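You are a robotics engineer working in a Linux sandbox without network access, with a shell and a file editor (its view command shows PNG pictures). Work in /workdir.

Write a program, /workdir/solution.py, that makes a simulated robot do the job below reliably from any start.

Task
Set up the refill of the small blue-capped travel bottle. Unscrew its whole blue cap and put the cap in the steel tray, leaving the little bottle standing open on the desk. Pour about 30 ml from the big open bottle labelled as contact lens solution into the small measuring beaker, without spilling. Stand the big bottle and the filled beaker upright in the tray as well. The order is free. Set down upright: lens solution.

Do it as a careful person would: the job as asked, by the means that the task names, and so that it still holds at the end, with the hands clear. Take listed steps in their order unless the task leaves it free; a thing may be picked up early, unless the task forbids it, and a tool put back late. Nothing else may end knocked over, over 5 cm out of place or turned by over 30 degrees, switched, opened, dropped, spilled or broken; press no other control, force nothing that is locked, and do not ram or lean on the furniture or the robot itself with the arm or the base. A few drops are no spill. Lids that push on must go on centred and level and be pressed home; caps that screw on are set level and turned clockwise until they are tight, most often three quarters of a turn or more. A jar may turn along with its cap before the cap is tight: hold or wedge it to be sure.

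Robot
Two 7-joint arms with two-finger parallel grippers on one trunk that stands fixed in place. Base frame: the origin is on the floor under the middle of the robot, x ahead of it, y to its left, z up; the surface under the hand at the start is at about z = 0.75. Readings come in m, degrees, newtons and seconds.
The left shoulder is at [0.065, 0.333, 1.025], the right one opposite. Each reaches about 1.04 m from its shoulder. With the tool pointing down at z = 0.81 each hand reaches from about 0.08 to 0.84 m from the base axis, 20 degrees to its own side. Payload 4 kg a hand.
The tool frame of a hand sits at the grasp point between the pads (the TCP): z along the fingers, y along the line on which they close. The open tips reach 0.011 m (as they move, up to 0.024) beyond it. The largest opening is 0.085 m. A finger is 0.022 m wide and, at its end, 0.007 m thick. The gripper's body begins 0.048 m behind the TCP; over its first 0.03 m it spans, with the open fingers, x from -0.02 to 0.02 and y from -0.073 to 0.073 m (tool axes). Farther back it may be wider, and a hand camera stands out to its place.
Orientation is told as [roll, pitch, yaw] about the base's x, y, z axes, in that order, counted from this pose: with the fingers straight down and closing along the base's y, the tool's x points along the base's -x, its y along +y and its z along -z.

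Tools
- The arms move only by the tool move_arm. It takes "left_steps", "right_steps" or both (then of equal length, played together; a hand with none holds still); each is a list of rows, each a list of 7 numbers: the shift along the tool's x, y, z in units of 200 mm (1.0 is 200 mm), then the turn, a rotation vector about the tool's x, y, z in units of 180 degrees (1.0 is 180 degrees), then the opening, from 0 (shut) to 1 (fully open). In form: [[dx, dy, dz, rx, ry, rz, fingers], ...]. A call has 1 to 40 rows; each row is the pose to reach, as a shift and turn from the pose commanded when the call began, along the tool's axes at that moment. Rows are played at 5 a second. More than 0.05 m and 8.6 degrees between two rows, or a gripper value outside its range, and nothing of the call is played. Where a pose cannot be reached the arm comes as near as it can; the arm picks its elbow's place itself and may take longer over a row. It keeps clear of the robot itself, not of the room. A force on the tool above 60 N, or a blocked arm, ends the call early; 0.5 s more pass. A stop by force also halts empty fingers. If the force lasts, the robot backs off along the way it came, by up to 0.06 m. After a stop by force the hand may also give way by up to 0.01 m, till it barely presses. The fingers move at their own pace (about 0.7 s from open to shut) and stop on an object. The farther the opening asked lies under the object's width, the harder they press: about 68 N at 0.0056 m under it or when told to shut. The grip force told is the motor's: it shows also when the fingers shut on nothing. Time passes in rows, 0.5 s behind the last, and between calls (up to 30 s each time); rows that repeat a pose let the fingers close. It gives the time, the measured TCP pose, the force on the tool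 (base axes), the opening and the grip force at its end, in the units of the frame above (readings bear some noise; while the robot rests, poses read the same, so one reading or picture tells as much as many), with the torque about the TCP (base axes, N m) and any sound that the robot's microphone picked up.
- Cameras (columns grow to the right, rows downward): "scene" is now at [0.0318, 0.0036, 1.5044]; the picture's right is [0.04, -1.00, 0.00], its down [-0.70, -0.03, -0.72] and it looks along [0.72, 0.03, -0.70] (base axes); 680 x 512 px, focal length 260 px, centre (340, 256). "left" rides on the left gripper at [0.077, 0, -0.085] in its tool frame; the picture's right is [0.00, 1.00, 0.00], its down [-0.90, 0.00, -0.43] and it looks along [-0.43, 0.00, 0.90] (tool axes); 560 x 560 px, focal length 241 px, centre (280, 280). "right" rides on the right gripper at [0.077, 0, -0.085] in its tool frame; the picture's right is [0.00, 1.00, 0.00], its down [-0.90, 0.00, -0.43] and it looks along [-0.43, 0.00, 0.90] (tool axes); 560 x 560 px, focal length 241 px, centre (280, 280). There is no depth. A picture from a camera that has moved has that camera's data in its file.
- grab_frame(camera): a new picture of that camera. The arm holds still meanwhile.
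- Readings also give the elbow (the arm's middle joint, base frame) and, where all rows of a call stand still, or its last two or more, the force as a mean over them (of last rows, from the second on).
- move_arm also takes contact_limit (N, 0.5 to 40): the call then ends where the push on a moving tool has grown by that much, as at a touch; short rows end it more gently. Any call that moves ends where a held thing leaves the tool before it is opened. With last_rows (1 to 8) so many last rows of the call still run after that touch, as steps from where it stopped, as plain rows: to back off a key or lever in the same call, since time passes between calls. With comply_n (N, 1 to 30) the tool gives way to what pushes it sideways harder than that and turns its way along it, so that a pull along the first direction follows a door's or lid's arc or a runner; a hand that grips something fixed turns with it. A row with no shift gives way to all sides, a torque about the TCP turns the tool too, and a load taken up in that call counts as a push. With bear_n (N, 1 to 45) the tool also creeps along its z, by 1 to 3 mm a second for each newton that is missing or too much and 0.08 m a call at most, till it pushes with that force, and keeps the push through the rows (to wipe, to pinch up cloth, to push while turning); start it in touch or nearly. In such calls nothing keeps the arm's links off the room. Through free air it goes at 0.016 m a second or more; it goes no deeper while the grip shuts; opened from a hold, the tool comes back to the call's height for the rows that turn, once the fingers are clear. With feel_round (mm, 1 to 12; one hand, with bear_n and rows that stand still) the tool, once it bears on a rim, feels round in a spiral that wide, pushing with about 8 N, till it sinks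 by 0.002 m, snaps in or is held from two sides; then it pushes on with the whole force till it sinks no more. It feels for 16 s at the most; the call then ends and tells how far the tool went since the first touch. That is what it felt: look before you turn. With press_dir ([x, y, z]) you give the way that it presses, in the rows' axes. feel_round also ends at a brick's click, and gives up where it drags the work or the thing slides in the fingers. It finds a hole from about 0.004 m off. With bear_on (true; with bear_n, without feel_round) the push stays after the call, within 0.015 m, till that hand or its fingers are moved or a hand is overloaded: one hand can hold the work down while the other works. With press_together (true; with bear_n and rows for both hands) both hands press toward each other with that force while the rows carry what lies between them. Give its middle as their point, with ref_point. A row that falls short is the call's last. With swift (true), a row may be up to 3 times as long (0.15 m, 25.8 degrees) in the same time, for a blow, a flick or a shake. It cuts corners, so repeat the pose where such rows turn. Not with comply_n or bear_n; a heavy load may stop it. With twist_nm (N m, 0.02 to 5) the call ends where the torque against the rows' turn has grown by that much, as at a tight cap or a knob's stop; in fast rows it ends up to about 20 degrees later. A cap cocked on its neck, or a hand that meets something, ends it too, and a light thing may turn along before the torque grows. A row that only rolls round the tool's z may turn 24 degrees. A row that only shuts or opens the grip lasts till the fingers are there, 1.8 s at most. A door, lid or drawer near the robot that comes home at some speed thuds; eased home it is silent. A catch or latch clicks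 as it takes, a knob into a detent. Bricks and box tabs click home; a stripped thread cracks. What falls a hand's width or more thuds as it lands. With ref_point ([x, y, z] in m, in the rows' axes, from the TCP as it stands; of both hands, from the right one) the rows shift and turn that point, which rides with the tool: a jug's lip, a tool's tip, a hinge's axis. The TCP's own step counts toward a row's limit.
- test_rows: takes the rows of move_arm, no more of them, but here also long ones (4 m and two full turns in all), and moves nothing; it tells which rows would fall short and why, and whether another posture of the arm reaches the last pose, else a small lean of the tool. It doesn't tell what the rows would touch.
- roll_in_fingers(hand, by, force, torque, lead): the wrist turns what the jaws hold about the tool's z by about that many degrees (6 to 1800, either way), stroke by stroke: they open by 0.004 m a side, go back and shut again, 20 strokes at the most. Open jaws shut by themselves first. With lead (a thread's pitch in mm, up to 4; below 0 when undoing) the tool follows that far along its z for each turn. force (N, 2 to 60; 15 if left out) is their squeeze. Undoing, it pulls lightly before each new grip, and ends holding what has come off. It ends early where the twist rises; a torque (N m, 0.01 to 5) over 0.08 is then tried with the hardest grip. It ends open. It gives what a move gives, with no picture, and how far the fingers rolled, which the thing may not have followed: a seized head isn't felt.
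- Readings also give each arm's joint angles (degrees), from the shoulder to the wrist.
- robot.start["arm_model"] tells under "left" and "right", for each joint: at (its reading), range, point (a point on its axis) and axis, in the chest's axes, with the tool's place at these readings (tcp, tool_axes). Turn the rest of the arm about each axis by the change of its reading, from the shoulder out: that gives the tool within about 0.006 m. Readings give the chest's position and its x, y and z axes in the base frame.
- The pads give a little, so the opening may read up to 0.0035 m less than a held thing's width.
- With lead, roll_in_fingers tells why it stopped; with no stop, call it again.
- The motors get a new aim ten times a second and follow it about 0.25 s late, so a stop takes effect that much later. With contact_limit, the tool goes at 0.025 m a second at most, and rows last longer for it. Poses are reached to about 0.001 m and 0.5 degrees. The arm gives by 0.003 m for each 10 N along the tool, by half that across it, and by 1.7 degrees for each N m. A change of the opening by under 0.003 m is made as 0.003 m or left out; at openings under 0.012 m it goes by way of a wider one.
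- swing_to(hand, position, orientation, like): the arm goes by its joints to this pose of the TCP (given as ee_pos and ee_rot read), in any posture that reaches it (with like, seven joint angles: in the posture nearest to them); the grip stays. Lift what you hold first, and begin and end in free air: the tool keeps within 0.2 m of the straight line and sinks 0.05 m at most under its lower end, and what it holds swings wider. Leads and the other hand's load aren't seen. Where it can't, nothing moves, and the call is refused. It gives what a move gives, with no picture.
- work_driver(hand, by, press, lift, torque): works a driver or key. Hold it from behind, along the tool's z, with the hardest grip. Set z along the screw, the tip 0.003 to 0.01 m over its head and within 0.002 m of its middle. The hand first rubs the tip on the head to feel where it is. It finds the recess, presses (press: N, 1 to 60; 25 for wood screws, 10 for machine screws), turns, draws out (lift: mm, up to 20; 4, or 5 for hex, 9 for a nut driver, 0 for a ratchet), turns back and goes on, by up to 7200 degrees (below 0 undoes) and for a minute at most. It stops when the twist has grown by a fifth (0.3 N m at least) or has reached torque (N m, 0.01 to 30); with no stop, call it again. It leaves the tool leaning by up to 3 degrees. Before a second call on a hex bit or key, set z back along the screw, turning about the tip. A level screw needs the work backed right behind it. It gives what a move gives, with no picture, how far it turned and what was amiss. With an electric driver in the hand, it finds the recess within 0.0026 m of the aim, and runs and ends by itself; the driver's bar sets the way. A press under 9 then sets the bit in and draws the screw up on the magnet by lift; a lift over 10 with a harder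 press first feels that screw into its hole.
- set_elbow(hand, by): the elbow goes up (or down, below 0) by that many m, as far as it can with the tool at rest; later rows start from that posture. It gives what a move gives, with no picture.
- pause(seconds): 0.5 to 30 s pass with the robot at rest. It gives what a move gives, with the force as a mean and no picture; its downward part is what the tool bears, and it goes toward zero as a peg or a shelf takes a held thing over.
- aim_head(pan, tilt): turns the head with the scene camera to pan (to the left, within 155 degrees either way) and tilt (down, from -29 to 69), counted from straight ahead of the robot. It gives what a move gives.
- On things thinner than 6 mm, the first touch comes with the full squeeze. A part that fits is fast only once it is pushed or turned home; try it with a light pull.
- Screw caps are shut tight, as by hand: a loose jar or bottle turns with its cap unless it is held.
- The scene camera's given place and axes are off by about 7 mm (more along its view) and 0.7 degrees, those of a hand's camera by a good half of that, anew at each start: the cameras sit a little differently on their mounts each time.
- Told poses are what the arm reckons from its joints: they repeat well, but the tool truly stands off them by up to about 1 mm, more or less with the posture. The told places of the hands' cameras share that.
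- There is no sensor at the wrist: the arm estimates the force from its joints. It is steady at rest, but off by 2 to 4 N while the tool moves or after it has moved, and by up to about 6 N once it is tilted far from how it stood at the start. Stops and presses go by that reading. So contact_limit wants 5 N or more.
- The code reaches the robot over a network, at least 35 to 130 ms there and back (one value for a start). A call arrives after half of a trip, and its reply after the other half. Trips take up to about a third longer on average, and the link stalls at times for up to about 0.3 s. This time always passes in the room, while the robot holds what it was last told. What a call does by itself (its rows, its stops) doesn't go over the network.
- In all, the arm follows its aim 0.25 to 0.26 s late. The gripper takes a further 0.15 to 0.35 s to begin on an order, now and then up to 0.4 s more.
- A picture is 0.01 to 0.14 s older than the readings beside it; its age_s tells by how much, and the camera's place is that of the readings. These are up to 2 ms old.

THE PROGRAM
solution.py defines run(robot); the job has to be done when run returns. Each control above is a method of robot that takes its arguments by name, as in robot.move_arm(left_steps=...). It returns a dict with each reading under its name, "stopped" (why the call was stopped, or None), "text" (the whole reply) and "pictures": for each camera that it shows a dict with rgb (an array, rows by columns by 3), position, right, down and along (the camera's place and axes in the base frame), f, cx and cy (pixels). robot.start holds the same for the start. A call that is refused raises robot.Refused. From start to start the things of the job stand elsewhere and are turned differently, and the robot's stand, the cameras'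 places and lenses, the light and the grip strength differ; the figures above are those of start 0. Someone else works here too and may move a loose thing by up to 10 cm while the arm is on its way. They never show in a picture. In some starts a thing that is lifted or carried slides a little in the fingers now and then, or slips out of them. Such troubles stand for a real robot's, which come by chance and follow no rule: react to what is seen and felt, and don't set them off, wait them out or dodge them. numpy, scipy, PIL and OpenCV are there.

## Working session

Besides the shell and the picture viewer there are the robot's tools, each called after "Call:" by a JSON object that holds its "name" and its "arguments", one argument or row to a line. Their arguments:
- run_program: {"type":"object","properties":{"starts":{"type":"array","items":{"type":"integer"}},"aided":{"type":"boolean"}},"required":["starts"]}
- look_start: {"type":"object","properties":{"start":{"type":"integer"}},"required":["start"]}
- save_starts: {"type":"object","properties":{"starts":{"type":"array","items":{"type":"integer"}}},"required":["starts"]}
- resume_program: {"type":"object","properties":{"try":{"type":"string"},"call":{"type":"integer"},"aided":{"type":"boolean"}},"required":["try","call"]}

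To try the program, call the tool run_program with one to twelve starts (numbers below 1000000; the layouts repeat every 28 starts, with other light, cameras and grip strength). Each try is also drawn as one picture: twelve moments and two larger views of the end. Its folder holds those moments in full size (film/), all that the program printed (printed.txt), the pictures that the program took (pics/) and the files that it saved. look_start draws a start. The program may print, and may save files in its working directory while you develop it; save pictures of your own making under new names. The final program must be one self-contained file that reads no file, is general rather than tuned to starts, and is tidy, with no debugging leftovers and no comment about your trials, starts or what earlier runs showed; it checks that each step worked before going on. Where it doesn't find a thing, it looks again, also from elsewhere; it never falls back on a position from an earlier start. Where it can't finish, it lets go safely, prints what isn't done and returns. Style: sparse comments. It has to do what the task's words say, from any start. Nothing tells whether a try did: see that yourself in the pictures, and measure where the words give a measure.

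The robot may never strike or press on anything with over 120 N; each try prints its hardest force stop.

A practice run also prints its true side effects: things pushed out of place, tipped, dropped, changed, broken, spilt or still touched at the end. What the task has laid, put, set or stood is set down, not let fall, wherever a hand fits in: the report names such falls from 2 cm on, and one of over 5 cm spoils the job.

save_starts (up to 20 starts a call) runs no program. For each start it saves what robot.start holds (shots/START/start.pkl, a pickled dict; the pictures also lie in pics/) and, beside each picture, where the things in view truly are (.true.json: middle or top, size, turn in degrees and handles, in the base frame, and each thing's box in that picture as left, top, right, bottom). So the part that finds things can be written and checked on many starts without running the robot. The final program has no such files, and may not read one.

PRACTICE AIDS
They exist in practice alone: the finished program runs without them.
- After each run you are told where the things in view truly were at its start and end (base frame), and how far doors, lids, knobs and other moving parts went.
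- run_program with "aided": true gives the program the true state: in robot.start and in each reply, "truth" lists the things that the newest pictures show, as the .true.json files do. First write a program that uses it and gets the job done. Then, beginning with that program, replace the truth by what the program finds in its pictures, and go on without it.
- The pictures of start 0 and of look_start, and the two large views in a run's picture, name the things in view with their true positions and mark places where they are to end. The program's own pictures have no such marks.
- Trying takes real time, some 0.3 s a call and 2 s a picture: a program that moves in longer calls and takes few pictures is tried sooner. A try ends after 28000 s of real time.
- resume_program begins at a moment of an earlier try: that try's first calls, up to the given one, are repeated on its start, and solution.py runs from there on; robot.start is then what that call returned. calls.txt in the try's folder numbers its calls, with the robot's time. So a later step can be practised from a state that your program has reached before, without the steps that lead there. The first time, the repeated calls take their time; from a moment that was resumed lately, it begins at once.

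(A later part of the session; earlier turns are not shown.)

View /workdir/v/a.png

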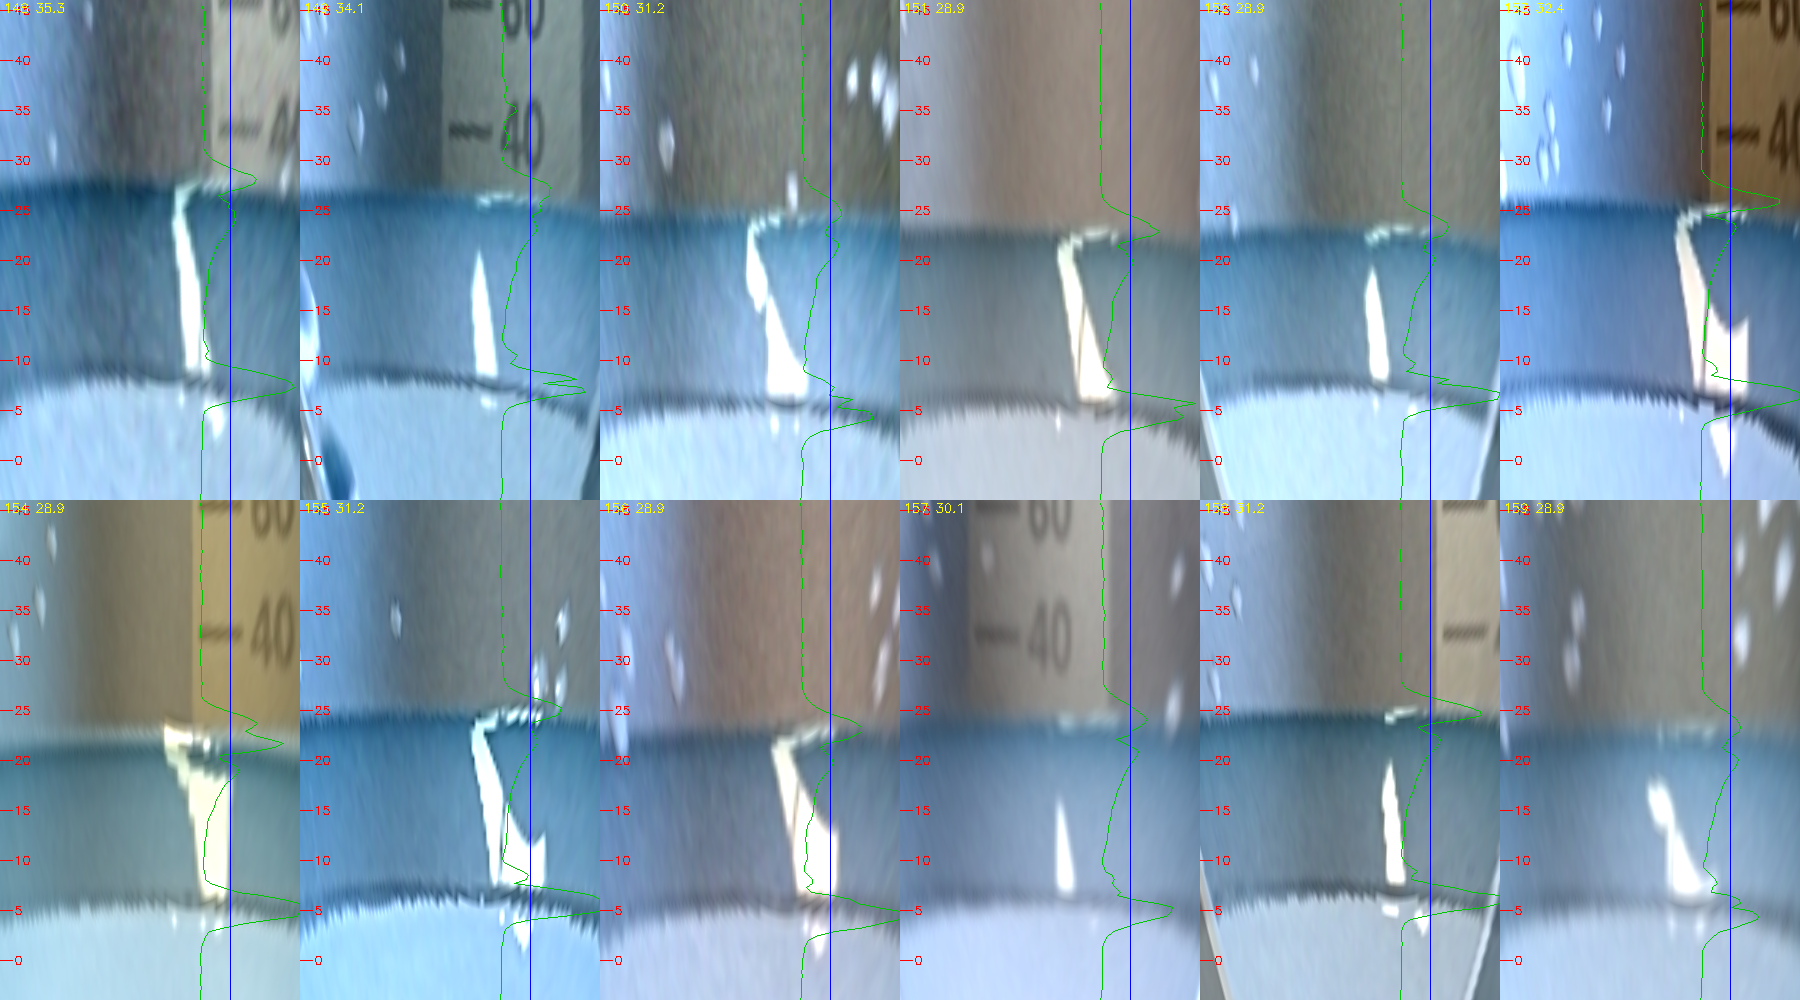

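```bash
cd /workdir && grep -n "MARKS" -B2 -A2 solution.py | head -30; ls dev/g*.py; ls runs | sed 's/_.*//' | uniq -c; grep -n "note(" src/*.py | head -40
```

```text
822-         "vial": (0.03, 0.62, 0.6), "cap": (0.013, 0.7, 0.6)}
823-# The heights of the beaker's millilitre marks.
824:MARKS = {0: 0.0017, 20: 0.017, 40: 0.0309, 60: 0.0438}
825-
826-
--
1031-        steps = np.percentile(np.linalg.norm(ndimage.gaussian_filter(wall, (2, 2, 0), (1, 0, 0)), axis=2), 40, axis=1)
1032-        level = heights[steps > 0.015].max(initial=0.0) - 0.0012
1033:        return float(np.interp(level, list(MARKS.values()), list(MARKS)))
1034-
1035-
dev/g1.py
dev/g10.py
dev/g2.py
dev/g3.py
dev/g4.py
dev/g5.py
dev/g6.py
dev/g7.py
dev/g8.py
dev/g9.py
      1 003
      1 004
      1 005
      1 006
      1 007
      1 008
      1 009
      4 010
      8 011
     12 012
     12 013
     12 014
      8 015
      6 016
      6 017
      8 018
     12 019
      8 020
      8 021
      4 022
     12 023
      8 024
     10 025
     12 026
      1 027
      1 028
      1 029
      1 030
      1 031
      1 032
      1 033
     10 034
     12 037
     12 038
      4 039
      4 040
      4 041
     12 042
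src/b_see.py:379:        note("tray", len(marks), poses, marks)
src/b_see.py:392:        note("  tray check", here, best)
src/b_see.py:417:            note("find", kind, reach, lying, pose, marks, np.sort(marks)[-2:].mean())
src/b_see.py:431:        note("cap on?", marks)
src/b_see.py:483:        self.heights = heights  # note(
src/b_see.py:491:        note("  look", kind, shift, score)
src/b_see.py:519:        note("  hold", hold.thing.kind, offset * 1000, pivot, fits[0][0], fits[-1][0])
src/b_see.py:528:        note("  cap seen", shift @ axes * 1000, score)
src/b_see.py:549:        note("  gauge", shift * 1000, score, level * 1000)
src/d_job.py:71:        note("grip", route.grip, hand.gap, self.readings[hand.name + "_finger_force"], self.readings[hand.name + "_wrist_force"])
src/d_job.py:99:            note("down", (self.readings["stopped"] or "")[:70], hand.pose[0] - pose[0], self.readings[hand.name + "_wrist_force"], hand.gap)
src/d_job.py:138:        note("  pull", (before - self.left.pose[0]) @ pose[1][:, 2] * 1000, self.right.gap)
src/d_job.py:168:            note("stroke", right.gap, (right.pose[0] - first[0]) * 1000, self.readings["right_wrist_force"], self.readings["right_moment"], self.left.pose[0])
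src/d_job.py:171:                note("off?", stopped, right.gap)
src/d_job.py:184:        note("cap down", down.cost)
src/d_job.py:243:            note("DOSE %.2f x%d -> %.1f" % (tilt, dwell, self.poured))
src/d_job.py:294:                note("  plan", what, route.hand.name, "c%.1f az%.0f dip%.0f lift%.3f" % (route.cost, route.az, route.dip, route.poses[4][0][2] - route.poses[3][0][2]))
src/d_job.py:331:            note("TROUBLE", trouble)
src/d_job.py:349:            note("DO", do.__name__, route.kind)
```

```bash
cd /workdir && for d in runs/02[3-6]_* runs/034_*; do s=$(grep -h "DOSE" $d/printed.txt | sed 's/.*DOSE //' | tr '\n' '|'); [ -n "$s" ] && echo "$(basename $d) $s"; done
```

```text
(no output)
```

```bash
cd /workdir && grep -n "def trace" -A22 solution.py; grep -n "def check_hold" -A22 solution.py;  grep -n "def see_hold" -A32 solution.py; for d in runs/023_start* ; do grep -n "BEYOND_BRIM" $d/solution.py | head -4; break; done
```

```text
364:    def trace(self, start, rows):
365-        """Plays the poses as they lie from start, beginning wherever the tool was last told to be."""
366-        if self.play([step_between(start, row) for row in rows]):
367-            raise Trouble(f"the {self.name} hand was stopped: {self.readings['stopped']}")
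368-
369-    def go(self, poses, **options):
370-        """Like move, but a stop or a missed goal is a trouble."""
371-        stopped = self.move(poses, **options)
372-        if not stopped and self.misses(poses[-1]) > 0.0015:
373-            stopped = self.move(poses[-1:], linger=1)
374-        if stopped or self.misses(poses[-1]) > 0.008:
375-            raise Trouble(f"the {self.name} hand did not get there ({stopped or 'out of reach'})")
376-
377-    def misses(self, pose):
378-        shift, spin = step_between(self.pose, pose)
379-        return max(np.linalg.norm(shift), 0.1 * np.linalg.norm(spin))
380-
381-    def fingers(self, opening):
382-        self.opening = min(max(opening, 0.0), FULL_GAP)
383-        self.play([(np.zeros(3), np.zeros(3))] * 2)
384-
385-    def swing(self, goal):
386-        """Goes along the straight line in joint space, in parts short enough to stay on it."""
1373:    def check_hold(self, hand, view=None):
1374-        seen = self.scene.see_hold(hand, view)
1375-        if hand.hold.has_slid():
1376-            raise Trouble(f"the {hand.hold.thing.kind} has slid in the fingers")
1377-        return seen
1378-
1379-    def carry(self, hand, poses):
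1380-        """Goes through the poses, with a look at the held thing every so often."""
1381-        for goal in poses:
1382-            for pose in between(hand.hold.trail[-1], goal, 0.12, 50):
1383-                hand.go([hand.hold.corrected(pose)], stride=0.015, twist=3.5)
1384-                hand.hold.trail.append(pose)
1385-                self.check_hold(hand)
1386-
1387-    def set_down(self, hand, pose):
1388-        """Lowers the held thing till it touches and opens the fingers; returns whether it was held till then."""
1389-        for _ in range(3):
1390-            if not hand.move([backed(pose, up=0.008)], stride=0.005, contact_limit=8):
1391-                hand.move([backed(pose, up=-0.01)], stride=0.002, contact_limit=8)
1392-            if hand.pose[0][2] < pose[0][2] + 0.018 or hand.is_empty():
1393-                break
1394-        held = hand.holds()
1395-        hand.fingers(hand.hold.opening)
985:    def see_hold(self, hand, view=None):
986-        """Notes how far off its place a held thing sits; False if that can't be seen."""
987-        if not hand.hold.watched:
988-            return False
989-        hold, (p, R), view = hand.hold, hand.pose, view or self.view(hand.name, masked=False)
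990-        height, axis, closing = hold.thing.height, hold.axes[:, 2], R[:, 1]
991-        hinge, steps, near, wide = height, (0.002, 0.002, 0.001, 3), [4, 4, 1, 6], [13, 5, 0, 4]
992-        if hold.thing.kind in ("travel", "vial"):
993-            hinge, steps, near, wide = -hold.foot @ axis, (0.002, 0.0015, 0.0005, 1), [2, 1, 1, 6], [7, 1, 1, 36]
994-        fits = []
995-        for offset, pivot, reach in ((hold.offset, hold.pivot, near), (axis * steps[0] * (3 - wide[0]), 0.0, wide)):
996-            axes = turn(closing, pivot) @ R @ hold.axes
997-            foot = p + R @ (hold.top + offset) - axes[:, 2] * height
998-            shifts = np.diag(steps[:3]) @ [axes[:, 2], np.cross(closing, axes[:, 2]), closing]
999-            shift, turned, score = settle(view, HELD_MATCHES[hold.thing.kind], (foot, axes), hinge, shifts,
1000-                                          [closing * steps[3]], reach)
1001-            shift += (turned - axes)[:, 2] * (height - hinge)
1002-            pivot += Rotation.from_matrix(turned @ axes.T).as_rotvec(degrees=True) @ closing
1003-            fits.append((score - 0.1 * len(fits), offset + shift @ R, pivot))
1004-        score, offset, pivot = max(fits, key=lambda fit: fit[0])
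1005-        if score > 0.38:
1006-            hold.offset, hold.pivot = offset, pivot
1007-        return score > 0.38
1008-
1009-    def centre_cap(self, camera, foot, axes):
1010-        """The foot of the held travel bottle, as the camera over its cap sees it."""
1011-        shift, _, score = settle(self.view(camera, masked=False), lid_match, (foot, axes), 0.0,
1012-                                 axes.T[:2] * 0.002, [], [4, 4])
1013-        if score < 0.45:
1014-            raise Trouble("the cap is not under the hand")
1015-        return foot + shift
1016-
1017-    def gauge(self, view):
1237:BEYOND_BRIM, ON_THE_WAY = 2.4, 3.7
1449:            tilt = min(tilt + 1.5, np.mean(brims or [brim]) + self.poured / BRIM_SHIFT + BEYOND_BRIM)
1461:            brim = tilt - before / BRIM_SHIFT - BEYOND_BRIM * np.sqrt(dose / (dwell + ON_THE_WAY))
```

```bash
cd /workdir && for d in runs/0*_*; do s=$(grep -h "DOSE" $d/printed.txt 2>/dev/null | sed 's/.*DOSE //' | tr '\n' '|'); [ -n "$s" ] && echo "$(basename $d) $s"; done | tail -50; cat dev/lg.sh; ls runs/022_start*/ | head -12
```

```text
#!/bin/bash
# lg.sh run pattern
sed -E 's/(\[[0-9]+ [lrs] [0-9]+s\] )+(\[[0-9]+ [lrs] [0-9]+s\] )/\2/' /workdir/runs/$1/log.txt | grep -E "$2" | sed "s/'name': //; s/'size': \[[^]]*\], //; s/'foot_top_z.*//; s/stopped in row//" | cut -c1-${3:-170}
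runs/022_start0/:
calls.txt
d000.pkl
d001.pkl
d002.pkl
d003.pkl
d004.pkl
d005.pkl
d006.pkl
d007.pkl
d008.pkl
d009.pkl
```

```bash
cd /workdir && for d in runs/0*_*; do s=$(grep -h "DOSE" $d/log.txt 2>/dev/null | sed 's/.*DOSE //' | tr '\n' '|'); [ -n "$s" ] && echo "$(basename $d) $s"; done | tail -50
```

```text
015_start28 82.70 -> 0.0|84.40 -> 0.0|86.10 -> 0.0|87.80 -> 0.0|89.50 -> 0.0|91.20 -> 7.7|91.98 -> 16.2|92.70 -> 29.1|
015_start31 82.70 -> 1.5|84.40 -> 2.0|86.10 -> 2.0|87.80 -> 2.0|89.50 -> 2.0|91.20 -> 5.6|92.40 -> 13.0|93.20 -> 22.8|93.36 -> 25.1|93.96 -> 34.3|
015_start33 82.70 -> 0.0|84.40 -> 0.5|86.10 -> 0.0|87.80 -> 0.0|89.50 -> 0.5|91.20 -> 4.1|92.40 -> 11.4|93.21 -> 24.5|92.95 -> 27.9|92.79 -> 30.8|
015_start35 82.70 -> 0.0|84.40 -> 0.0|86.10 -> 0.0|87.80 -> 0.0|89.50 -> 0.0|91.20 -> 0.0|92.90 -> 15.7|93.27 -> 27.4|92.56 -> 29.7|
015_start42 82.70 -> 1.5|84.40 -> 1.5|86.10 -> 1.5|87.80 -> 1.5|89.50 -> 1.5|91.20 -> 1.0|92.90 -> 5.6|93.97 -> 9.8|95.09 -> 22.3|95.18 -> 30.8|
015_start48 82.70 -> 0.5|84.40 -> 0.0|86.10 -> 0.0|87.80 -> 0.5|89.50 -> 0.0|91.20 -> 5.1|92.21 -> 15.7|92.80 -> 29.7|
015_start50 82.70 -> 0.0|84.40 -> 0.5|86.10 -> 0.0|87.80 -> 0.0|89.50 -> 0.0|91.20 -> 0.5|92.90 -> 9.3|93.60 -> 18.4|94.28 -> 30.8|
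018_start3 82.70 -> 0.0|84.40 -> 0.0|86.10 -> 0.0|87.80 -> 0.0|89.50 -> 0.0|91.20 -> 0.0|92.90 -> 0.0|94.60 -> 3.5|95.69 -> 12.9|96.22 -> 22.6|96.38 -> 30.6|
018_start46 82.70 -> 0.0|84.40 -> 0.0|86.10 -> 0.0|87.80 -> 0.0|89.50 -> 0.0|91.20 -> 0.0|92.90 -> 8.2|93.49 -> 16.6|94.02 -> 28.9|
018_start48 82.70 -> 0.0|84.40 -> 0.0|86.10 -> 0.0|87.80 -> 0.0|89.50 -> 0.0|91.20 -> 0.0|92.90 -> 0.0|94.60 -> 11.9|94.94 -> 23.2|95.01 -> 29.5|
018_start66 82.70 -> 0.0|84.40 -> 0.0|86.10 -> 0.0|87.80 -> 0.0|89.50 -> 0.0|91.20 -> 0.0|92.90 -> 7.7|93.53 -> 16.1|94.06 -> 26.6|93.64 -> 27.2|94.36 -> 31.8|
018_start67 82.70 -> 0.0|84.40 -> 0.0|86.10 -> 0.0|87.80 -> 0.0|89.50 -> 0.0|91.20 -> 0.0|92.90 -> 10.8|93.31 -> 17.6|93.86 -> 25.5|93.59 -> 32.4|
018_start7 82.70 -> 0.0|84.40 -> 0.0|86.10 -> 0.0|87.80 -> 0.0|89.50 -> 0.0|91.20 -> 0.0|92.90 -> 16.6|93.03 -> 27.8|92.35 -> 33.5|
018_start79 82.70 -> 0.0|84.40 -> 0.0|86.10 -> 0.0|87.80 -> 0.0|89.50 -> 3.0|90.68 -> 2.5|92.38 -> 19.7|92.43 -> 30.1|
018_start88 82.70 -> 0.0|84.40 -> 0.0|86.10 -> 0.0|87.80 -> 0.0|89.50 -> 0.0|91.20 -> 0.0|92.90 -> 0.0|94.60 -> 0.0|96.30 -> 20.9|96.11 -> 30.1|
019_start100 82.50 x6 -> 0.4|84.00 x6 -> 0.9|85.50 x6 -> 0.9|87.00 x6 -> 0.4|88.50 x6 -> 0.9|90.00 x6 -> 0.4|91.50 x6 -> 0.4|93.00 x6 -> 0.4|94.50 x6 -> 8.8|95.16 x6 -> 16.1|95.75 x6 -> 27.8|96.36 x0 -> 31.8|
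019_start84 82.50 x6 -> 0.9|84.00 x6 -> 0.9|85.50 x6 -> 0.4|87.00 x6 -> 0.9|88.50 x6 -> 0.9|90.00 x6 -> 0.9|91.50 x6 -> 0.4|93.00 x6 -> 4.1|94.14 x6 -> 11.9|94.72 x6 -> 19.2|95.26 x6 -> 27.8|95.89 x0 -> 35.3|
019_start85 82.50 x6 -> 0.0|84.00 x6 -> 0.0|85.50 x6 -> 0.0|87.00 x6 -> 0.0|88.50 x6 -> 0.0|90.00 x6 -> 0.0|91.50 x6 -> 5.6|92.40 x6 -> 15.6|92.97 x6 -> 26.0|93.56 x0 -> 31.2|
019_start86 82.50 x6 -> 0.0|84.00 x6 -> 0.0|85.50 x6 -> 0.0|87.00 x6 -> 0.0|88.50 x6 -> 0.0|90.00 x6 -> 1.4|91.50 x6 -> 10.3|92.13 x6 -> 20.9|92.69 x5 -> 30.6|
019_start89 82.50 x6 -> 0.0|84.00 x6 -> 0.4|85.50 x6 -> 0.0|87.00 x6 -> 0.0|88.50 x6 -> 0.0|90.00 x6 -> 0.0|91.50 x6 -> 3.5|92.66 x6 -> 9.8|93.26 x6 -> 17.6|93.81 x6 -> 25.5|94.45 x0 -> 30.6|
019_start90 82.50 x6 -> 0.4|84.00 x6 -> 0.0|85.50 x6 -> 0.0|87.00 x6 -> 0.0|88.50 x6 -> 0.0|90.00 x6 -> 0.4|91.50 x6 -> 0.4|93.00 x6 -> 2.0|94.50 x6 -> 11.9|95.08 x6 -> 24.3|95.71 x1 -> 28.3|
019_start92 82.50 x6 -> 0.0|84.00 x6 -> 0.0|85.50 x6 -> 0.0|87.00 x6 -> 0.0|88.50 x6 -> 0.0|90.00 x6 -> 0.0|91.50 x6 -> 1.4|93.00 x6 -> 10.8|93.59 x6 -> 22.6|94.16 x3 -> 29.5|
019_start93 82.50 x6 -> 0.0|84.00 x6 -> 0.0|85.50 x6 -> 0.0|87.00 x6 -> 0.0|88.50 x6 -> 0.0|90.00 x6 -> 3.0|91.24 x6 -> 16.1|91.82 x6 -> 30.1|
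019_start96 82.50 x6 -> 0.0|84.00 x6 -> 0.0|85.50 x6 -> 0.0|87.00 x6 -> 0.0|88.50 x6 -> 0.0|90.00 x6 -> 0.0|91.50 x6 -> 0.0|82.50 x6 -> 5.6|84.00 x6 -> 5.6|85.50 x6 -> 5.6|87.00 x6 -> 6.1|88.50 x6 -> 6.1|90.00 x6 -> 7.2|91.50 x6 -> 19.2|91.94 x6 -> 31.8|
019_start97 82.50 x6 -> 0.4|84.00 x6 -> 0.4|85.50 x6 -> 0.4|87.00 x6 -> 0.0|88.50 x6 -> 0.4|90.00 x6 -> 0.4|91.50 x6 -> 6.7|92.34 x6 -> 18.2|92.91 x6 -> 29.5|
019_start98 82.50 x6 -> 0.9|84.00 x6 -> 0.9|85.50 x6 -> 0.9|87.00 x6 -> 0.9|88.50 x6 -> 0.9|90.00 x6 -> 0.9|91.50 x6 -> 1.4|93.00 x6 -> 7.7|93.84 x6 -> 16.6|94.41 x6 -> 26.6|94.99 x0 -> 30.6|
019_start99 82.50 x6 -> 0.0|84.00 x6 -> 0.4|85.50 x6 -> 0.4|87.00 x6 -> 0.4|88.50 x6 -> 0.4|90.00 x6 -> 0.4|91.50 x6 -> 3.5|92.72 x6 -> 11.4|93.30 x6 -> 22.0|93.89 x4 -> 28.9|
024_start101 82.50 x6 -> 0.0|84.00 x6 -> 0.0|85.50 x6 -> 0.0|87.00 x6 -> 0.0|88.50 x6 -> 0.0|90.00 x6 -> 0.0|91.50 x6 -> 4.1|92.59 x6 -> 15.6|93.16 x6 -> 26.6|93.75 x0 -> 33.5|
024_start102 82.50 x6 -> 0.4|84.00 x6 -> 0.4|85.50 x6 -> 0.4|82.50 x6 -> 0.9|84.00 x6 -> 0.9|85.50 x6 -> 0.9|87.00 x6 -> 0.9|88.50 x6 -> 0.9|90.00 x6 -> 0.4|91.50 x6 -> 0.9|82.50 x6 -> 0.9|84.00 x6 -> 0.9|85.50 x6 -> 0.9|87.00 x6 -> 0.4|88.50 x6 -> 0.4|90.00 x6 -> 0.9|91.50 x6 -> 0.4|93.00 x6 -> 0.4|82.50 x6 -> 5.1|84.00 x6 -> 5.1|
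024_start103 82.50 x6 -> 0.0|84.00 x6 -> 0.0|85.50 x6 -> 0.0|87.00 x6 -> 0.0|88.50 x6 -> 0.0|90.00 x6 -> 0.0|91.50 x6 -> 0.0|93.00 x6 -> 10.8|93.50 x6 -> 20.9|94.07 x5 -> 31.2|
024_start109 82.50 x6 -> 0.9|84.00 x6 -> 0.9|85.50 x6 -> 0.9|87.00 x6 -> 0.9|82.50 x6 -> 0.9|84.00 x6 -> 0.9|85.50 x6 -> 0.9|82.50 x6 -> 0.9|84.00 x6 -> 0.4|85.50 x6 -> 0.4|87.00 x6 -> 0.9|88.50 x6 -> 0.9|90.00 x6 -> 0.4|91.50 x6 -> 3.5|92.72 x6 -> 12.9|93.29 x6 -> 14.5|93.86 x6 -> 19.7|94.55 x6 -> 25.5|95.35 x0 -> 31.8|
024_start47 82.50 x6 -> 0.0|84.00 x6 -> 0.0|85.50 x6 -> 0.0|87.00 x6 -> 0.0|88.50 x6 -> 0.0|90.00 x6 -> 0.0|82.50 x6 -> 0.0|84.00 x6 -> 0.0|85.50 x6 -> 0.0|87.00 x6 -> 0.0|88.50 x6 -> 0.0|90.00 x6 -> 0.0|91.50 x6 -> 8.8|92.13 x6 -> 19.7|92.70 x6 -> 31.8|
024_start7 82.50 x6 -> 0.0|84.00 x6 -> 0.0|85.50 x6 -> 0.0|87.00 x6 -> 0.0|88.50 x6 -> 0.0|90.00 x6 -> 0.0|82.50 x6 -> 0.0|84.00 x6 -> 0.0|85.50 x6 -> 0.0|87.00 x6 -> 0.0|88.50 x6 -> 0.0|90.00 x6 -> 0.0|91.50 x6 -> 0.0|93.00 x6 -> 5.6|93.90 x6 -> 14.5|94.48 x6 -> 26.6|95.10 x0 -> 30.6|
024_start75 82.50 x6 -> 0.4|84.00 x6 -> 0.4|85.50 x6 -> 0.9|87.00 x6 -> 0.4|88.50 x6 -> 0.4|90.00 x6 -> 0.4|91.50 x6 -> 6.7|92.34 x6 -> 16.6|92.91 x6 -> 27.2|93.50 x0 -> 32.4|
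024_start96 82.50 x6 -> 0.0|84.00 x6 -> 0.0|85.50 x6 -> 0.0|87.00 x6 -> 0.0|88.50 x6 -> 0.0|90.00 x6 -> 0.0|91.50 x6 -> 0.0|93.00 x6 -> 13.5|93.36 x6 -> 25.5|93.94 x0 -> 32.4|
025_start101 87.00 x0 -> 0.0|88.50 x6 -> 0.0|90.00 x6 -> 0.0|91.50 x6 -> 7.2|92.26 x6 -> 17.6|92.83 x6 -> 30.1|
025_start102 87.00 x0 -> 0.9|88.50 x6 -> 0.9|90.00 x6 -> 1.4|91.50 x6 -> 0.9|93.00 x6 -> 0.9|94.50 x6 -> 12.9|94.94 x6 -> 24.9|95.51 x1 -> 27.2|95.88 x0 -> 32.9|
025_start109 87.00 x0 -> 1.4|88.50 x6 -> 0.9|90.00 x6 -> 0.9|91.50 x6 -> 6.7|92.39 x6 -> 12.4|93.00 x6 -> 20.9|93.55 x5 -> 29.5|
025_start46 87.00 x0 -> 0.4|88.50 x6 -> 0.4|90.00 x6 -> 0.9|91.50 x6 -> 0.4|93.00 x6 -> 4.1|94.14 x6 -> 15.6|94.71 x6 -> 28.9|
025_start47 87.00 x0 -> 0.0|88.50 x6 -> 0.0|90.00 x6 -> 0.0|91.50 x6 -> 7.2|92.26 x6 -> 17.1|92.83 x6 -> 28.3|
025_start67 87.00 x0 -> 0.0|88.50 x6 -> 0.0|90.00 x6 -> 0.0|91.50 x6 -> 0.0|93.00 x6 -> 0.0|94.50 x6 -> 8.8|95.13 x6 -> 18.7|95.70 x6 -> 28.3|
025_start7 87.00 x0 -> 0.0|88.50 x6 -> 0.0|90.00 x6 -> 0.0|91.50 x6 -> 6.1|92.35 x6 -> 15.0|92.93 x6 -> 25.5|93.51 x0 -> 23.7|95.01 x2 -> 30.6|
025_start75 87.00 x0 -> 0.4|88.50 x6 -> 0.9|90.00 x6 -> 0.4|91.50 x6 -> 4.1|92.64 x6 -> 9.8|93.26 x6 -> 17.6|93.80 x6 -> 26.0|94.47 x0 -> 30.6|
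025_start79 87.00 x0 -> 0.0|88.50 x6 -> 0.0|90.00 x6 -> 0.0|91.50 x6 -> 2.5|92.83 x6 -> 11.4|93.41 x6 -> 11.9|94.91 x6 -> 16.1|95.98 x6 -> 17.6|96.79 x6 -> 28.3|
025_start93 87.00 x0 -> 0.0|88.50 x6 -> 0.0|90.00 x6 -> 0.0|91.50 x6 -> 0.0|93.00 x6 -> 0.4|94.50 x6 -> 11.9|94.96 x6 -> 22.0|95.53 x4 -> 32.9|
039_start137 87.00 x0 -> 0.0|88.50 x6 -> 0.0|90.00 x6 -> 0.0|91.50 x6 -> 2.5|92.83 x6 -> 12.9|93.40 x6 -> 23.7|93.99 x0 -> 29.5|
039_start144 87.00 x0 -> 0.0|88.50 x6 -> 0.0|90.00 x6 -> 0.0|91.50 x6 -> 0.0|93.00 x6 -> 8.2|93.67 x6 -> 20.3|94.24 x2 -> 19.7|95.74 x2 -> 23.7|96.37 x0 -> 23.7|97.87 x0 -> 28.3|
039_start145 87.00 x0 -> 0.0|88.50 x6 -> 0.0|90.00 x6 -> 0.0|91.50 x6 -> 7.2|92.26 x6 -> 16.1|92.83 x5 -> 26.0|93.36 x0 -> 31.2|
039_start146 87.00 x0 -> 0.0|88.50 x6 -> 0.0|90.00 x6 -> 0.0|91.50 x6 -> 0.0|93.00 x6 -> 9.3|93.60 x6 -> 18.7|94.17 x3 -> 24.9|94.57 x0 -> 27.2|94.89 x0 -> 31.2|
```

```bash
cd /workdir/dev && cat > dosesim.py <<'EOF'
import numpy as np
rng=np.random.default_rng(0)
class World:
    def __init__(s):
        s.brim=rng.uniform(88.2,92.5); s.V=0; s.drift=0; s.k=0.83*np.exp(rng.normal(0,0.1)); s.n=0
    def tip(s,tilt,dwell):
        s.n+=1
        s.drift+=rng.normal(0,0.12)+(rng.random()<0.05)*rng.normal(0,0.8)
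        t=tilt+s.drift+rng.normal(0,0.18)
        b=max(t-s.brim-s.V/17,0)/2.4
        s.V+=s.k*(dwell+6.4*np.sqrt(b))*b*b
    def read(s): return max(s.V+rng.normal(0,0.55),0)
def old(w):
    AMOUNT,B,W,S=30,2.4,3.7,17
    tilt,brim,brims=85.5,112,[]; poured=w.read()
    while poured<AMOUNT-0.6*W:
        dwell=int(np.clip(0.65*(AMOUNT-poured)-W,0,6*(brim<112)))
        step=1.5 if poured<AMOUNT-2*W else 0.8
        tilt=min(tilt+step,np.mean(brims or [brim])+poured/S+B)
        w.tip(tilt,dwell); before=poured; poured=w.read(); dose=max(poured-before,0)
        brim=tilt-before/S-B*np.sqrt(dose/(dwell+W)); brims=brims[-2:]+[brim] if dose>1.5 else []
def new(w,share=0.6,stop=1.5,W=6,B=2.6,small=0.5,near=8):
    AMOUNT,S=30,17
    tilt,brim,brims=85.5,112,[]; poured=w.read()
    while poured<AMOUNT-stop:
        want=share*(AMOUNT-poured)+0.5
        dwell=int(np.clip(want-W,0,6*(brim<112)))
        step=1.5 if poured<AMOUNT-near else small
        beyond=B*np.sqrt(min(want/W,1))
        tilt=min(tilt+step,np.mean(brims or [brim])+poured/S+beyond)
        w.tip(tilt,dwell); before=poured; poured=w.read(); dose=max(poured-before,0)
        brim=tilt-before/S-B*np.sqrt(dose/(dwell+W)); brims=brims[-2:]+[brim] if dose>1.5 else []
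def test(name,f):
    R=[]
    for i in range(6000):
        w=World(); f(w); R.append((w.V,w.n))
    R=np.array(R); print(name,'mean %.1f sd %.2f'%(R[:,0].mean(),R[:,0].std()),np.percentile(R[:,0],[0.1,1,10,50,90,99,99.9]).round(1),'>33: %.3f >35: %.3f tips %.1f max %d'%((R[:,0]>33).mean(),(R[:,0]>35).mean(),R[:,1].mean(),R[:,1].max()))
test('old',old)
for share in (0.5,0.6,0.7):
  for stop in (1.2,1.6,2.0):
    for B in (2.4,2.6):
        test(f'new {share} {stop} {B}',lambda w:new(w,share,stop,6,B))
test('small .8',lambda w:new(w,0.5,1.5,6,2.5,0.8))
test('near 12',lambda w:new(w,0.5,1.5,6,2.5,0.6,12))
test('near 15',lambda w:new(w,0.5,1.5,6,2.5,0.7,15))
EOF
python3 dosesim.py
```

```text
old mean 30.6 sd 2.36 [26.6 27.3 28.3 30.3 33.2 38.  49.9] >33: 0.114 >35: 0.031 tips 7.4 max 13
new 0.5 1.2 2.4 mean 30.2 sd 1.76 [27.6 28.  28.8 29.8 31.6 36.9 49.6] >33: 0.037 >35: 0.016 tips 8.5 max 19
new 0.5 1.2 2.6 mean 30.1 sd 1.69 [27.7 28.1 28.8 29.8 31.5 36.1 47.8] >33: 0.029 >35: 0.014 tips 8.5 max 14
new 0.5 1.6 2.4 mean 29.8 sd 1.65 [27.3 27.7 28.4 29.5 31.4 36.3 44.7] >33: 0.028 >35: 0.013 tips 8.3 max 14
new 0.5 1.6 2.6 mean 29.8 sd 1.79 [27.2 27.6 28.4 29.4 31.4 36.4 47.5] >33: 0.032 >35: 0.016 tips 8.3 max 18
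new 0.5 2.0 2.4 mean 29.5 sd 1.97 [26.8 27.3 28.  29.2 31.1 36.5 51.5] >33: 0.028 >35: 0.015 tips 8.1 max 15
new 0.5 2.0 2.6 mean 29.5 sd 1.84 [26.9 27.3 28.  29.1 31.1 35.7 49.2] >33: 0.029 >35: 0.013 tips 8.0 max 14
new 0.6 1.2 2.4 mean 30.2 sd 1.78 [27.6 28.  28.8 29.9 31.7 36.8 49. ] >33: 0.037 >35: 0.016 tips 7.9 max 14
new 0.6 1.2 2.6 mean 30.2 sd 1.75 [27.6 28.1 28.8 29.8 31.7 37.2 48.8] >33: 0.035 >35: 0.015 tips 7.9 max 13
new 0.6 1.6 2.4 mean 29.9 sd 1.94 [27.2 27.7 28.5 29.6 31.5 37.1 49. ] >33: 0.035 >35: 0.016 tips 7.8 max 15
new 0.6 1.6 2.6 mean 29.9 sd 1.95 [27.2 27.7 28.4 29.5 31.5 38.1 48.4] >33: 0.036 >35: 0.019 tips 7.7 max 16
new 0.6 2.0 2.4 mean 29.6 sd 2.07 [26.9 27.4 28.1 29.3 31.2 36.5 53.8] >33: 0.033 >35: 0.016 tips 7.6 max 12
new 0.6 2.0 2.6 mean 29.6 sd 1.96 [27.  27.4 28.1 29.2 31.2 37.2 49.3] >33: 0.030 >35: 0.017 tips 7.5 max 14
new 0.7 1.2 2.4 mean 30.3 sd 1.69 [27.6 28.2 28.9 30.  31.9 37.  47. ] >33: 0.040 >35: 0.017 tips 7.6 max 14
new 0.7 1.2 2.6 mean 30.4 sd 2.08 [27.7 28.2 28.9 30.  31.9 39.4 49.7] >33: 0.048 >35: 0.021 tips 7.5 max 14
new 0.7 1.6 2.4 mean 30.1 sd 1.86 [27.3 27.8 28.5 29.7 31.6 37.6 48.2] >33: 0.036 >35: 0.018 tips 7.4 max 14
new 0.7 1.6 2.6 mean 30.1 sd 2.00 [27.3 27.7 28.5 29.7 31.7 38.3 49.8] >33: 0.044 >35: 0.022 tips 7.4 max 13
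new 0.7 2.0 2.4 mean 29.8 sd 2.10 [26.9 27.4 28.2 29.5 31.6 36.8 50.8] >33: 0.033 >35: 0.014 tips 7.3 max 14
new 0.7 2.0 2.6 mean 29.8 sd 2.01 [26.8 27.3 28.2 29.5 31.4 37.3 52. ] >33: 0.037 >35: 0.016 tips 7.2 max 12
small .8 mean 30.0 sd 1.90 [27.4 27.8 28.5 29.6 32.  37.2 47.6] >33: 0.049 >35: 0.019 tips 8.3 max 13
near 12 mean 29.9 sd 1.84 [27.3 27.7 28.4 29.6 31.5 36.8 47.6] >33: 0.035 >35: 0.016 tips 8.3 max 13
near 15 mean 30.0 sd 1.87 [27.4 27.8 28.5 29.6 31.7 36.9 47.2] >33: 0.041 >35: 0.017 tips 8.3 max 13
```

```bash
cd /workdir && cat dev/calls.py | head -30; python3 dev/calls.py 042_start150 2>/dev/null | head -5; grep -n "stopped\|left the" runs/042_start150/calls.txt | head -20; sed -n 1,12p runs/042_start150/calls.txt
```

```text
import sys,glob
run=sys.argv[1]
L=[l.split() for l in open(f'/workdir/runs/{run}/calls.txt')]
t=[0]+[float(l[1]) for l in L]
names=iter(sorted(f.split('/')[-1][:-4] for f in glob.glob(f'/workdir/runs/{run}/pics/*.png') if '/000_' not in f))
out=[f"[{next(names)}]" if l[3]=='grab_frame' else f"{l[0]}{l[3][0]}:{t[i+1]-t[i]:.1f}" for i,l in enumerate(L)]
print(' '.join(out[int(sys.argv[2]) if len(sys.argv)>2 else 0:]))
1s:3.3 2s:2.5 3s:4.6 4a:1.2 [007_left] [008_right] [009_left] [010_right] [011_scene] 10m:21.6 11s:2.7 12s:2.7 13m:2.2 14m:1.1 [019_left] 16m:1.2 [021_left] 18m:3.5 19m:1.9 [025_left] 21m:1.9 [027_left] 23m:2.4 [030_left] 25m:2.4 [032_left] 27m:2.3 [034_left] 29m:2.3 [037_left] 31m:1.6 [039_left] 33m:2.1 34s:3.2 35s:3.3 36s:3.2 37m:1.5 [047_left] [048_right] 40m:4.7 41m:1.8 42m:2.3 43m:1.4 44m:2.2 45m:2.0 46m:2.3 47m:1.4 48m:2.2 49m:1.6 50m:2.2 51m:1.4 52m:2.3 53m:1.6 54m:2.3 55m:1.4 56m:2.2 57m:1.6 58m:2.2 59m:1.5 60m:2.4 61m:1.6 62m:2.2 63m:1.2 64m:0.8 65m:1.4 66m:2.2 67m:1.9 68m:2.1 69m:1.3 70m:0.8 71m:1.4 72m:2.2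 73m:1.6 74m:2.3 75m:1.2 76m:4.2 [096_scene] 78m:8.2 79m:1.6 80m:2.1 81m:1.4 82m:1.4 [103_right] 84m:2.3 85m:1.1 86s:3.7 87s:3.4 88s:3.5 89m:1.8 90m:1.3 [113_left] 92m:2.1 [115_left] 94m:2.2 [117_left] 96m:0.8 97m:1.6 98m:1.5 99m:2.0 100s:2.7 101s:2.5 102m:1.8 [127_left] [128_right] [129_scene] 106s:4.5 107s:2.2 108m:1.6 109m:1.0 [134_left] 111m:1.6 112s:4.0 113s:3.6 114m:1.6 [140_left] 116m:1.7 117m:1.0 118s:4.1 119s:3.9 120s:3.0 121m:1.6 122m:1.0 [150_right] 124m:1.7 125s:3.0 [153_scene] 127m:28.6 128s:3.1 129s:3.0 130m:1.9 [159_right] 132m:1.4 [161_right] 134m:3.3 135m:1.9 [165_right] 137m:1.5 [167_right] [168_scene] 140m:3.6 [170_right] 142m:3.6 143m:1.0 [173_right] 145m:3.5 146m:1.0 [176_right] [177_scene] 149m:1.7 150m:1.3 151m:1.5 152m:1.6 153m:1.5 [183_right] 155m:2.6 156s:2.7 157s:2.4 158m:1.4 [189_left] [190_right] [191_scene] 162s:5.3 163s:2.4 164m:1.8 [195_left] 166m:1.8 167s:5.8 168m:1.7 169m:1.0 [201_left] 171m:1.7 172s:3.4 173s:3.3 174s:2.7 175s:2.5 176m:1.8 [209_right] 178m:1.6 179s:2.7 180s:2.5 [213_scene] 182m:31.4 183s:3.0 184m:0.9 [218_right] 186m:1.3 [220_right] 188m:3.3 189m:1.8 190m:1.4 191m:1.0 [225_scene] 193m:3.5 194m:2.4 195m:3.2 [229_scene] 197m:2.4 198m:2.1 199m:1.6 200m:1.4 [234_right] 202m:1.3 203s:2.6 204s:2.4 205m:1.6 [239_left] [240_right] [241_scene] 209m:27.7 210s:4.5 211m:1.6 [246_left] 213m:1.5 [248_left] 215m:3.2 216m:1.9 [251_left] 218m:1.6 [253_left] [254_scene] 221m:2.1 [256_left] 223m:2.0 [258_left] [259_scene] 226m:2.4 227m:2.2 228m:1.4 229m:1.4 [264_left] 231m:2.1 232s:3.4 233s:3.2 234m:1.4 [269_left] [270_right] [271_scene] 238m:26.0 239s:3.2 240s:3.2 241m:2.3 [277_right] 243m:1.6 [279_right] 245m:3.6 246m:1.6 [282_right] 248m:1.6 [284_right] [285_scene] 251m:0.9 252m:1.6 253m:1.4 254m:2.0 255s:3.3 256s:3.0 257m:1.9 [293_left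] [294_right] [295_scene] 261s:5.0 262s:2.3 263m:2.0 [299_left] 265m:1.8 266s:3.1 267s:2.8 268m:1.6 [304_left] 270m:1.7 271m:1.0 272s:3.5 273s:3.4 274s:2.5 275s:2.5 276m:1.8 [313_right] 278m:1.7 279s:2.7 280s:2.4 [317_scene] 282m:31.6 283s:3.2 284s:3.1 285m:2.8 [323_right] 287m:1.7 [325_right] 289m:3.8 290m:1.6 [328_right] 292m:2.3 [330_right] [331_scene] 295m:3.2 296m:1.0 [334_right] 298m:3.2 [336_right] [337_scene] 301m:2.5 302m:2.4 303m:1.4 304m:1.4 305m:1.0 [343_right] 307m:2.3 308m:1.0 309s:3.2 310s:2.8 311m:1.6 312s:1.1 [350_left] [351_right] [352_scene] 316m:27.2 317s:5.0 318s:5.0 319m:2.0 [358_left] 321m:1.4 [360_left] 323m:3.6 324m:1.6 [363_left] 326m:1.6 [365_left] [366_scene] 329m:3.8 [368_left] 331m:4.7 [370_left] 333m:4.3 334m:1.1 [373_left] 336m:2.3 337m:0.9 338m:1.8 339m:1.5 340m:1.4 341m:1.7 342m:2.1 343m:1.7 344m:2.7 345s:2.6 346s:2.6 347s:2.5 [386_left] [388_right] [389_scene] 351s:5.1 352s:2.4 353m:1.8 [393_left] 355m:1.8 356s:3.1 357s:2.8 358m:1.6 [398_left] 360m:1.7 361m:1.0 362s:3.5 363s:3.3 364s:3.0 365s:2.5 366m:1.9 [406_right] 368m:1.7 369s:3.0 370s:2.6 [411_scene] 372m:31.6 373s:2.4 374s:2.4 375m:2.2 [416_left] 377m:1.9 [418_left] 379m:3.4 380m:1.6 [422_left] 382m:2.4 [424_left] [425_scene] 385m:2.5 [427_left] 387m:2.4 [429_left] [430_scene] 390m:2.9 391m:1.7 392m:1.4 393m:1.5 [435_left] 395m:2.6 396s:3.1 397s:3.0 398m:1.6 [440_left] [441_right] [442_scene] 402m:31.4 403s:3.3 404s:3.4 405s:3.3 406m:1.8 [448_right] 408m:1.6 [450_right] 410m:3.2 411m:1.8 [454_right] 413m:1.6 [456_right] [457_scene] 416m:3.5 [459_right] 418m:3.4 [461_right] 420m:3.4 [463_right] [464_scene] 423m:2.4 424m:2.7 425m:1.7 426m:1.5 [469_right] 428m:3.3 429s:3.0 430s:3.7 431m:1.4 [474_left] [475_right] [476_scene] 435m:7.3 436s:2.5 437s:2.5 438m:1.6 [481_left] 440m:1.4 [483_left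] 442m:3.3 443m:2.5 [486_left] 445m:1.5 [488_left] 447m:2.2 [490_left] 449m:3.0 [492_left] 451m:4.1 [494_left] 453m:2.3 [496_left] 455m:1.6 [498_left] [499_left] 458m:1.2 459m:4.2 [502_left] 461m:5.7 [504_left] 463m:6.1 [507_left] 465m:6.0 [509_left] 467m:6.5 [511_left] 469m:1.1 470m:6.3 [514_left] 472m:6.8 [516_left] 474m:6.8 [518_left] 476m:6.8 [520_left] 478s:1.4 479m:1.4 [523_left] 481m:1.6 [525_left] 483m:2.0 [527_left] 485m:3.7 [529_left] 487m:2.4 [532_left] 489m:2.2 [534_left] 491m:2.2 492m:2.4 493m:1.8 494m:1.1 495m:1.4 496m:1.6 497s:2.5 498s:2.2 499s:1.2 [544_left] [545_right] [546_scene] 503m:10.6 504s:2.7 505s:2.6 506m:1.7 [551_left] 508m:2.2 [553_left] 510m:3.3 511m:2.5 [556_left] 513m:1.4 [558_left] 515m:2.5 [560_left] 517m:2.4 [562_left] 519m:3.8 [564_left] 521m:2.2 [566_left] 523m:1.9 [568_left] [569_left] 526m:1.3 527m:4.4 [572_left] 529m:5.5 [574_left] 531m:6.0 [577_left] 533m:5.9 [579_left] 535m:6.3 [581_left] 537m:6.3 [583_left] 539m:6.0 [585_left] 541m:5.6 [587_left] 543m:1.2 [589_left] 545m:1.8 [591_left] 547m:2.0 [593_left] 549m:3.4 [595_left] 551m:2.5 [597_left] 553m:2.5 [599_left] 555m:2.2 556m:2.4 557m:1.6 558m:3.2 559s:1.2 560s:3.0 561s:2.7 [608_left] [609_right] [610_scene]
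1 3.3 s swing_to
2 5.8 s swing_to
3 10.4 s swing_to
4 11.6 s aim_head
5 11.7 s grab_frame
6 11.9 s grab_frame
7 12.1 s grab_frame
8 12.2 s grab_frame
9 12.4 s grab_frame
10 34.0 s move_arm
11 36.7 s swing_to
12 39.4 s swing_to
```

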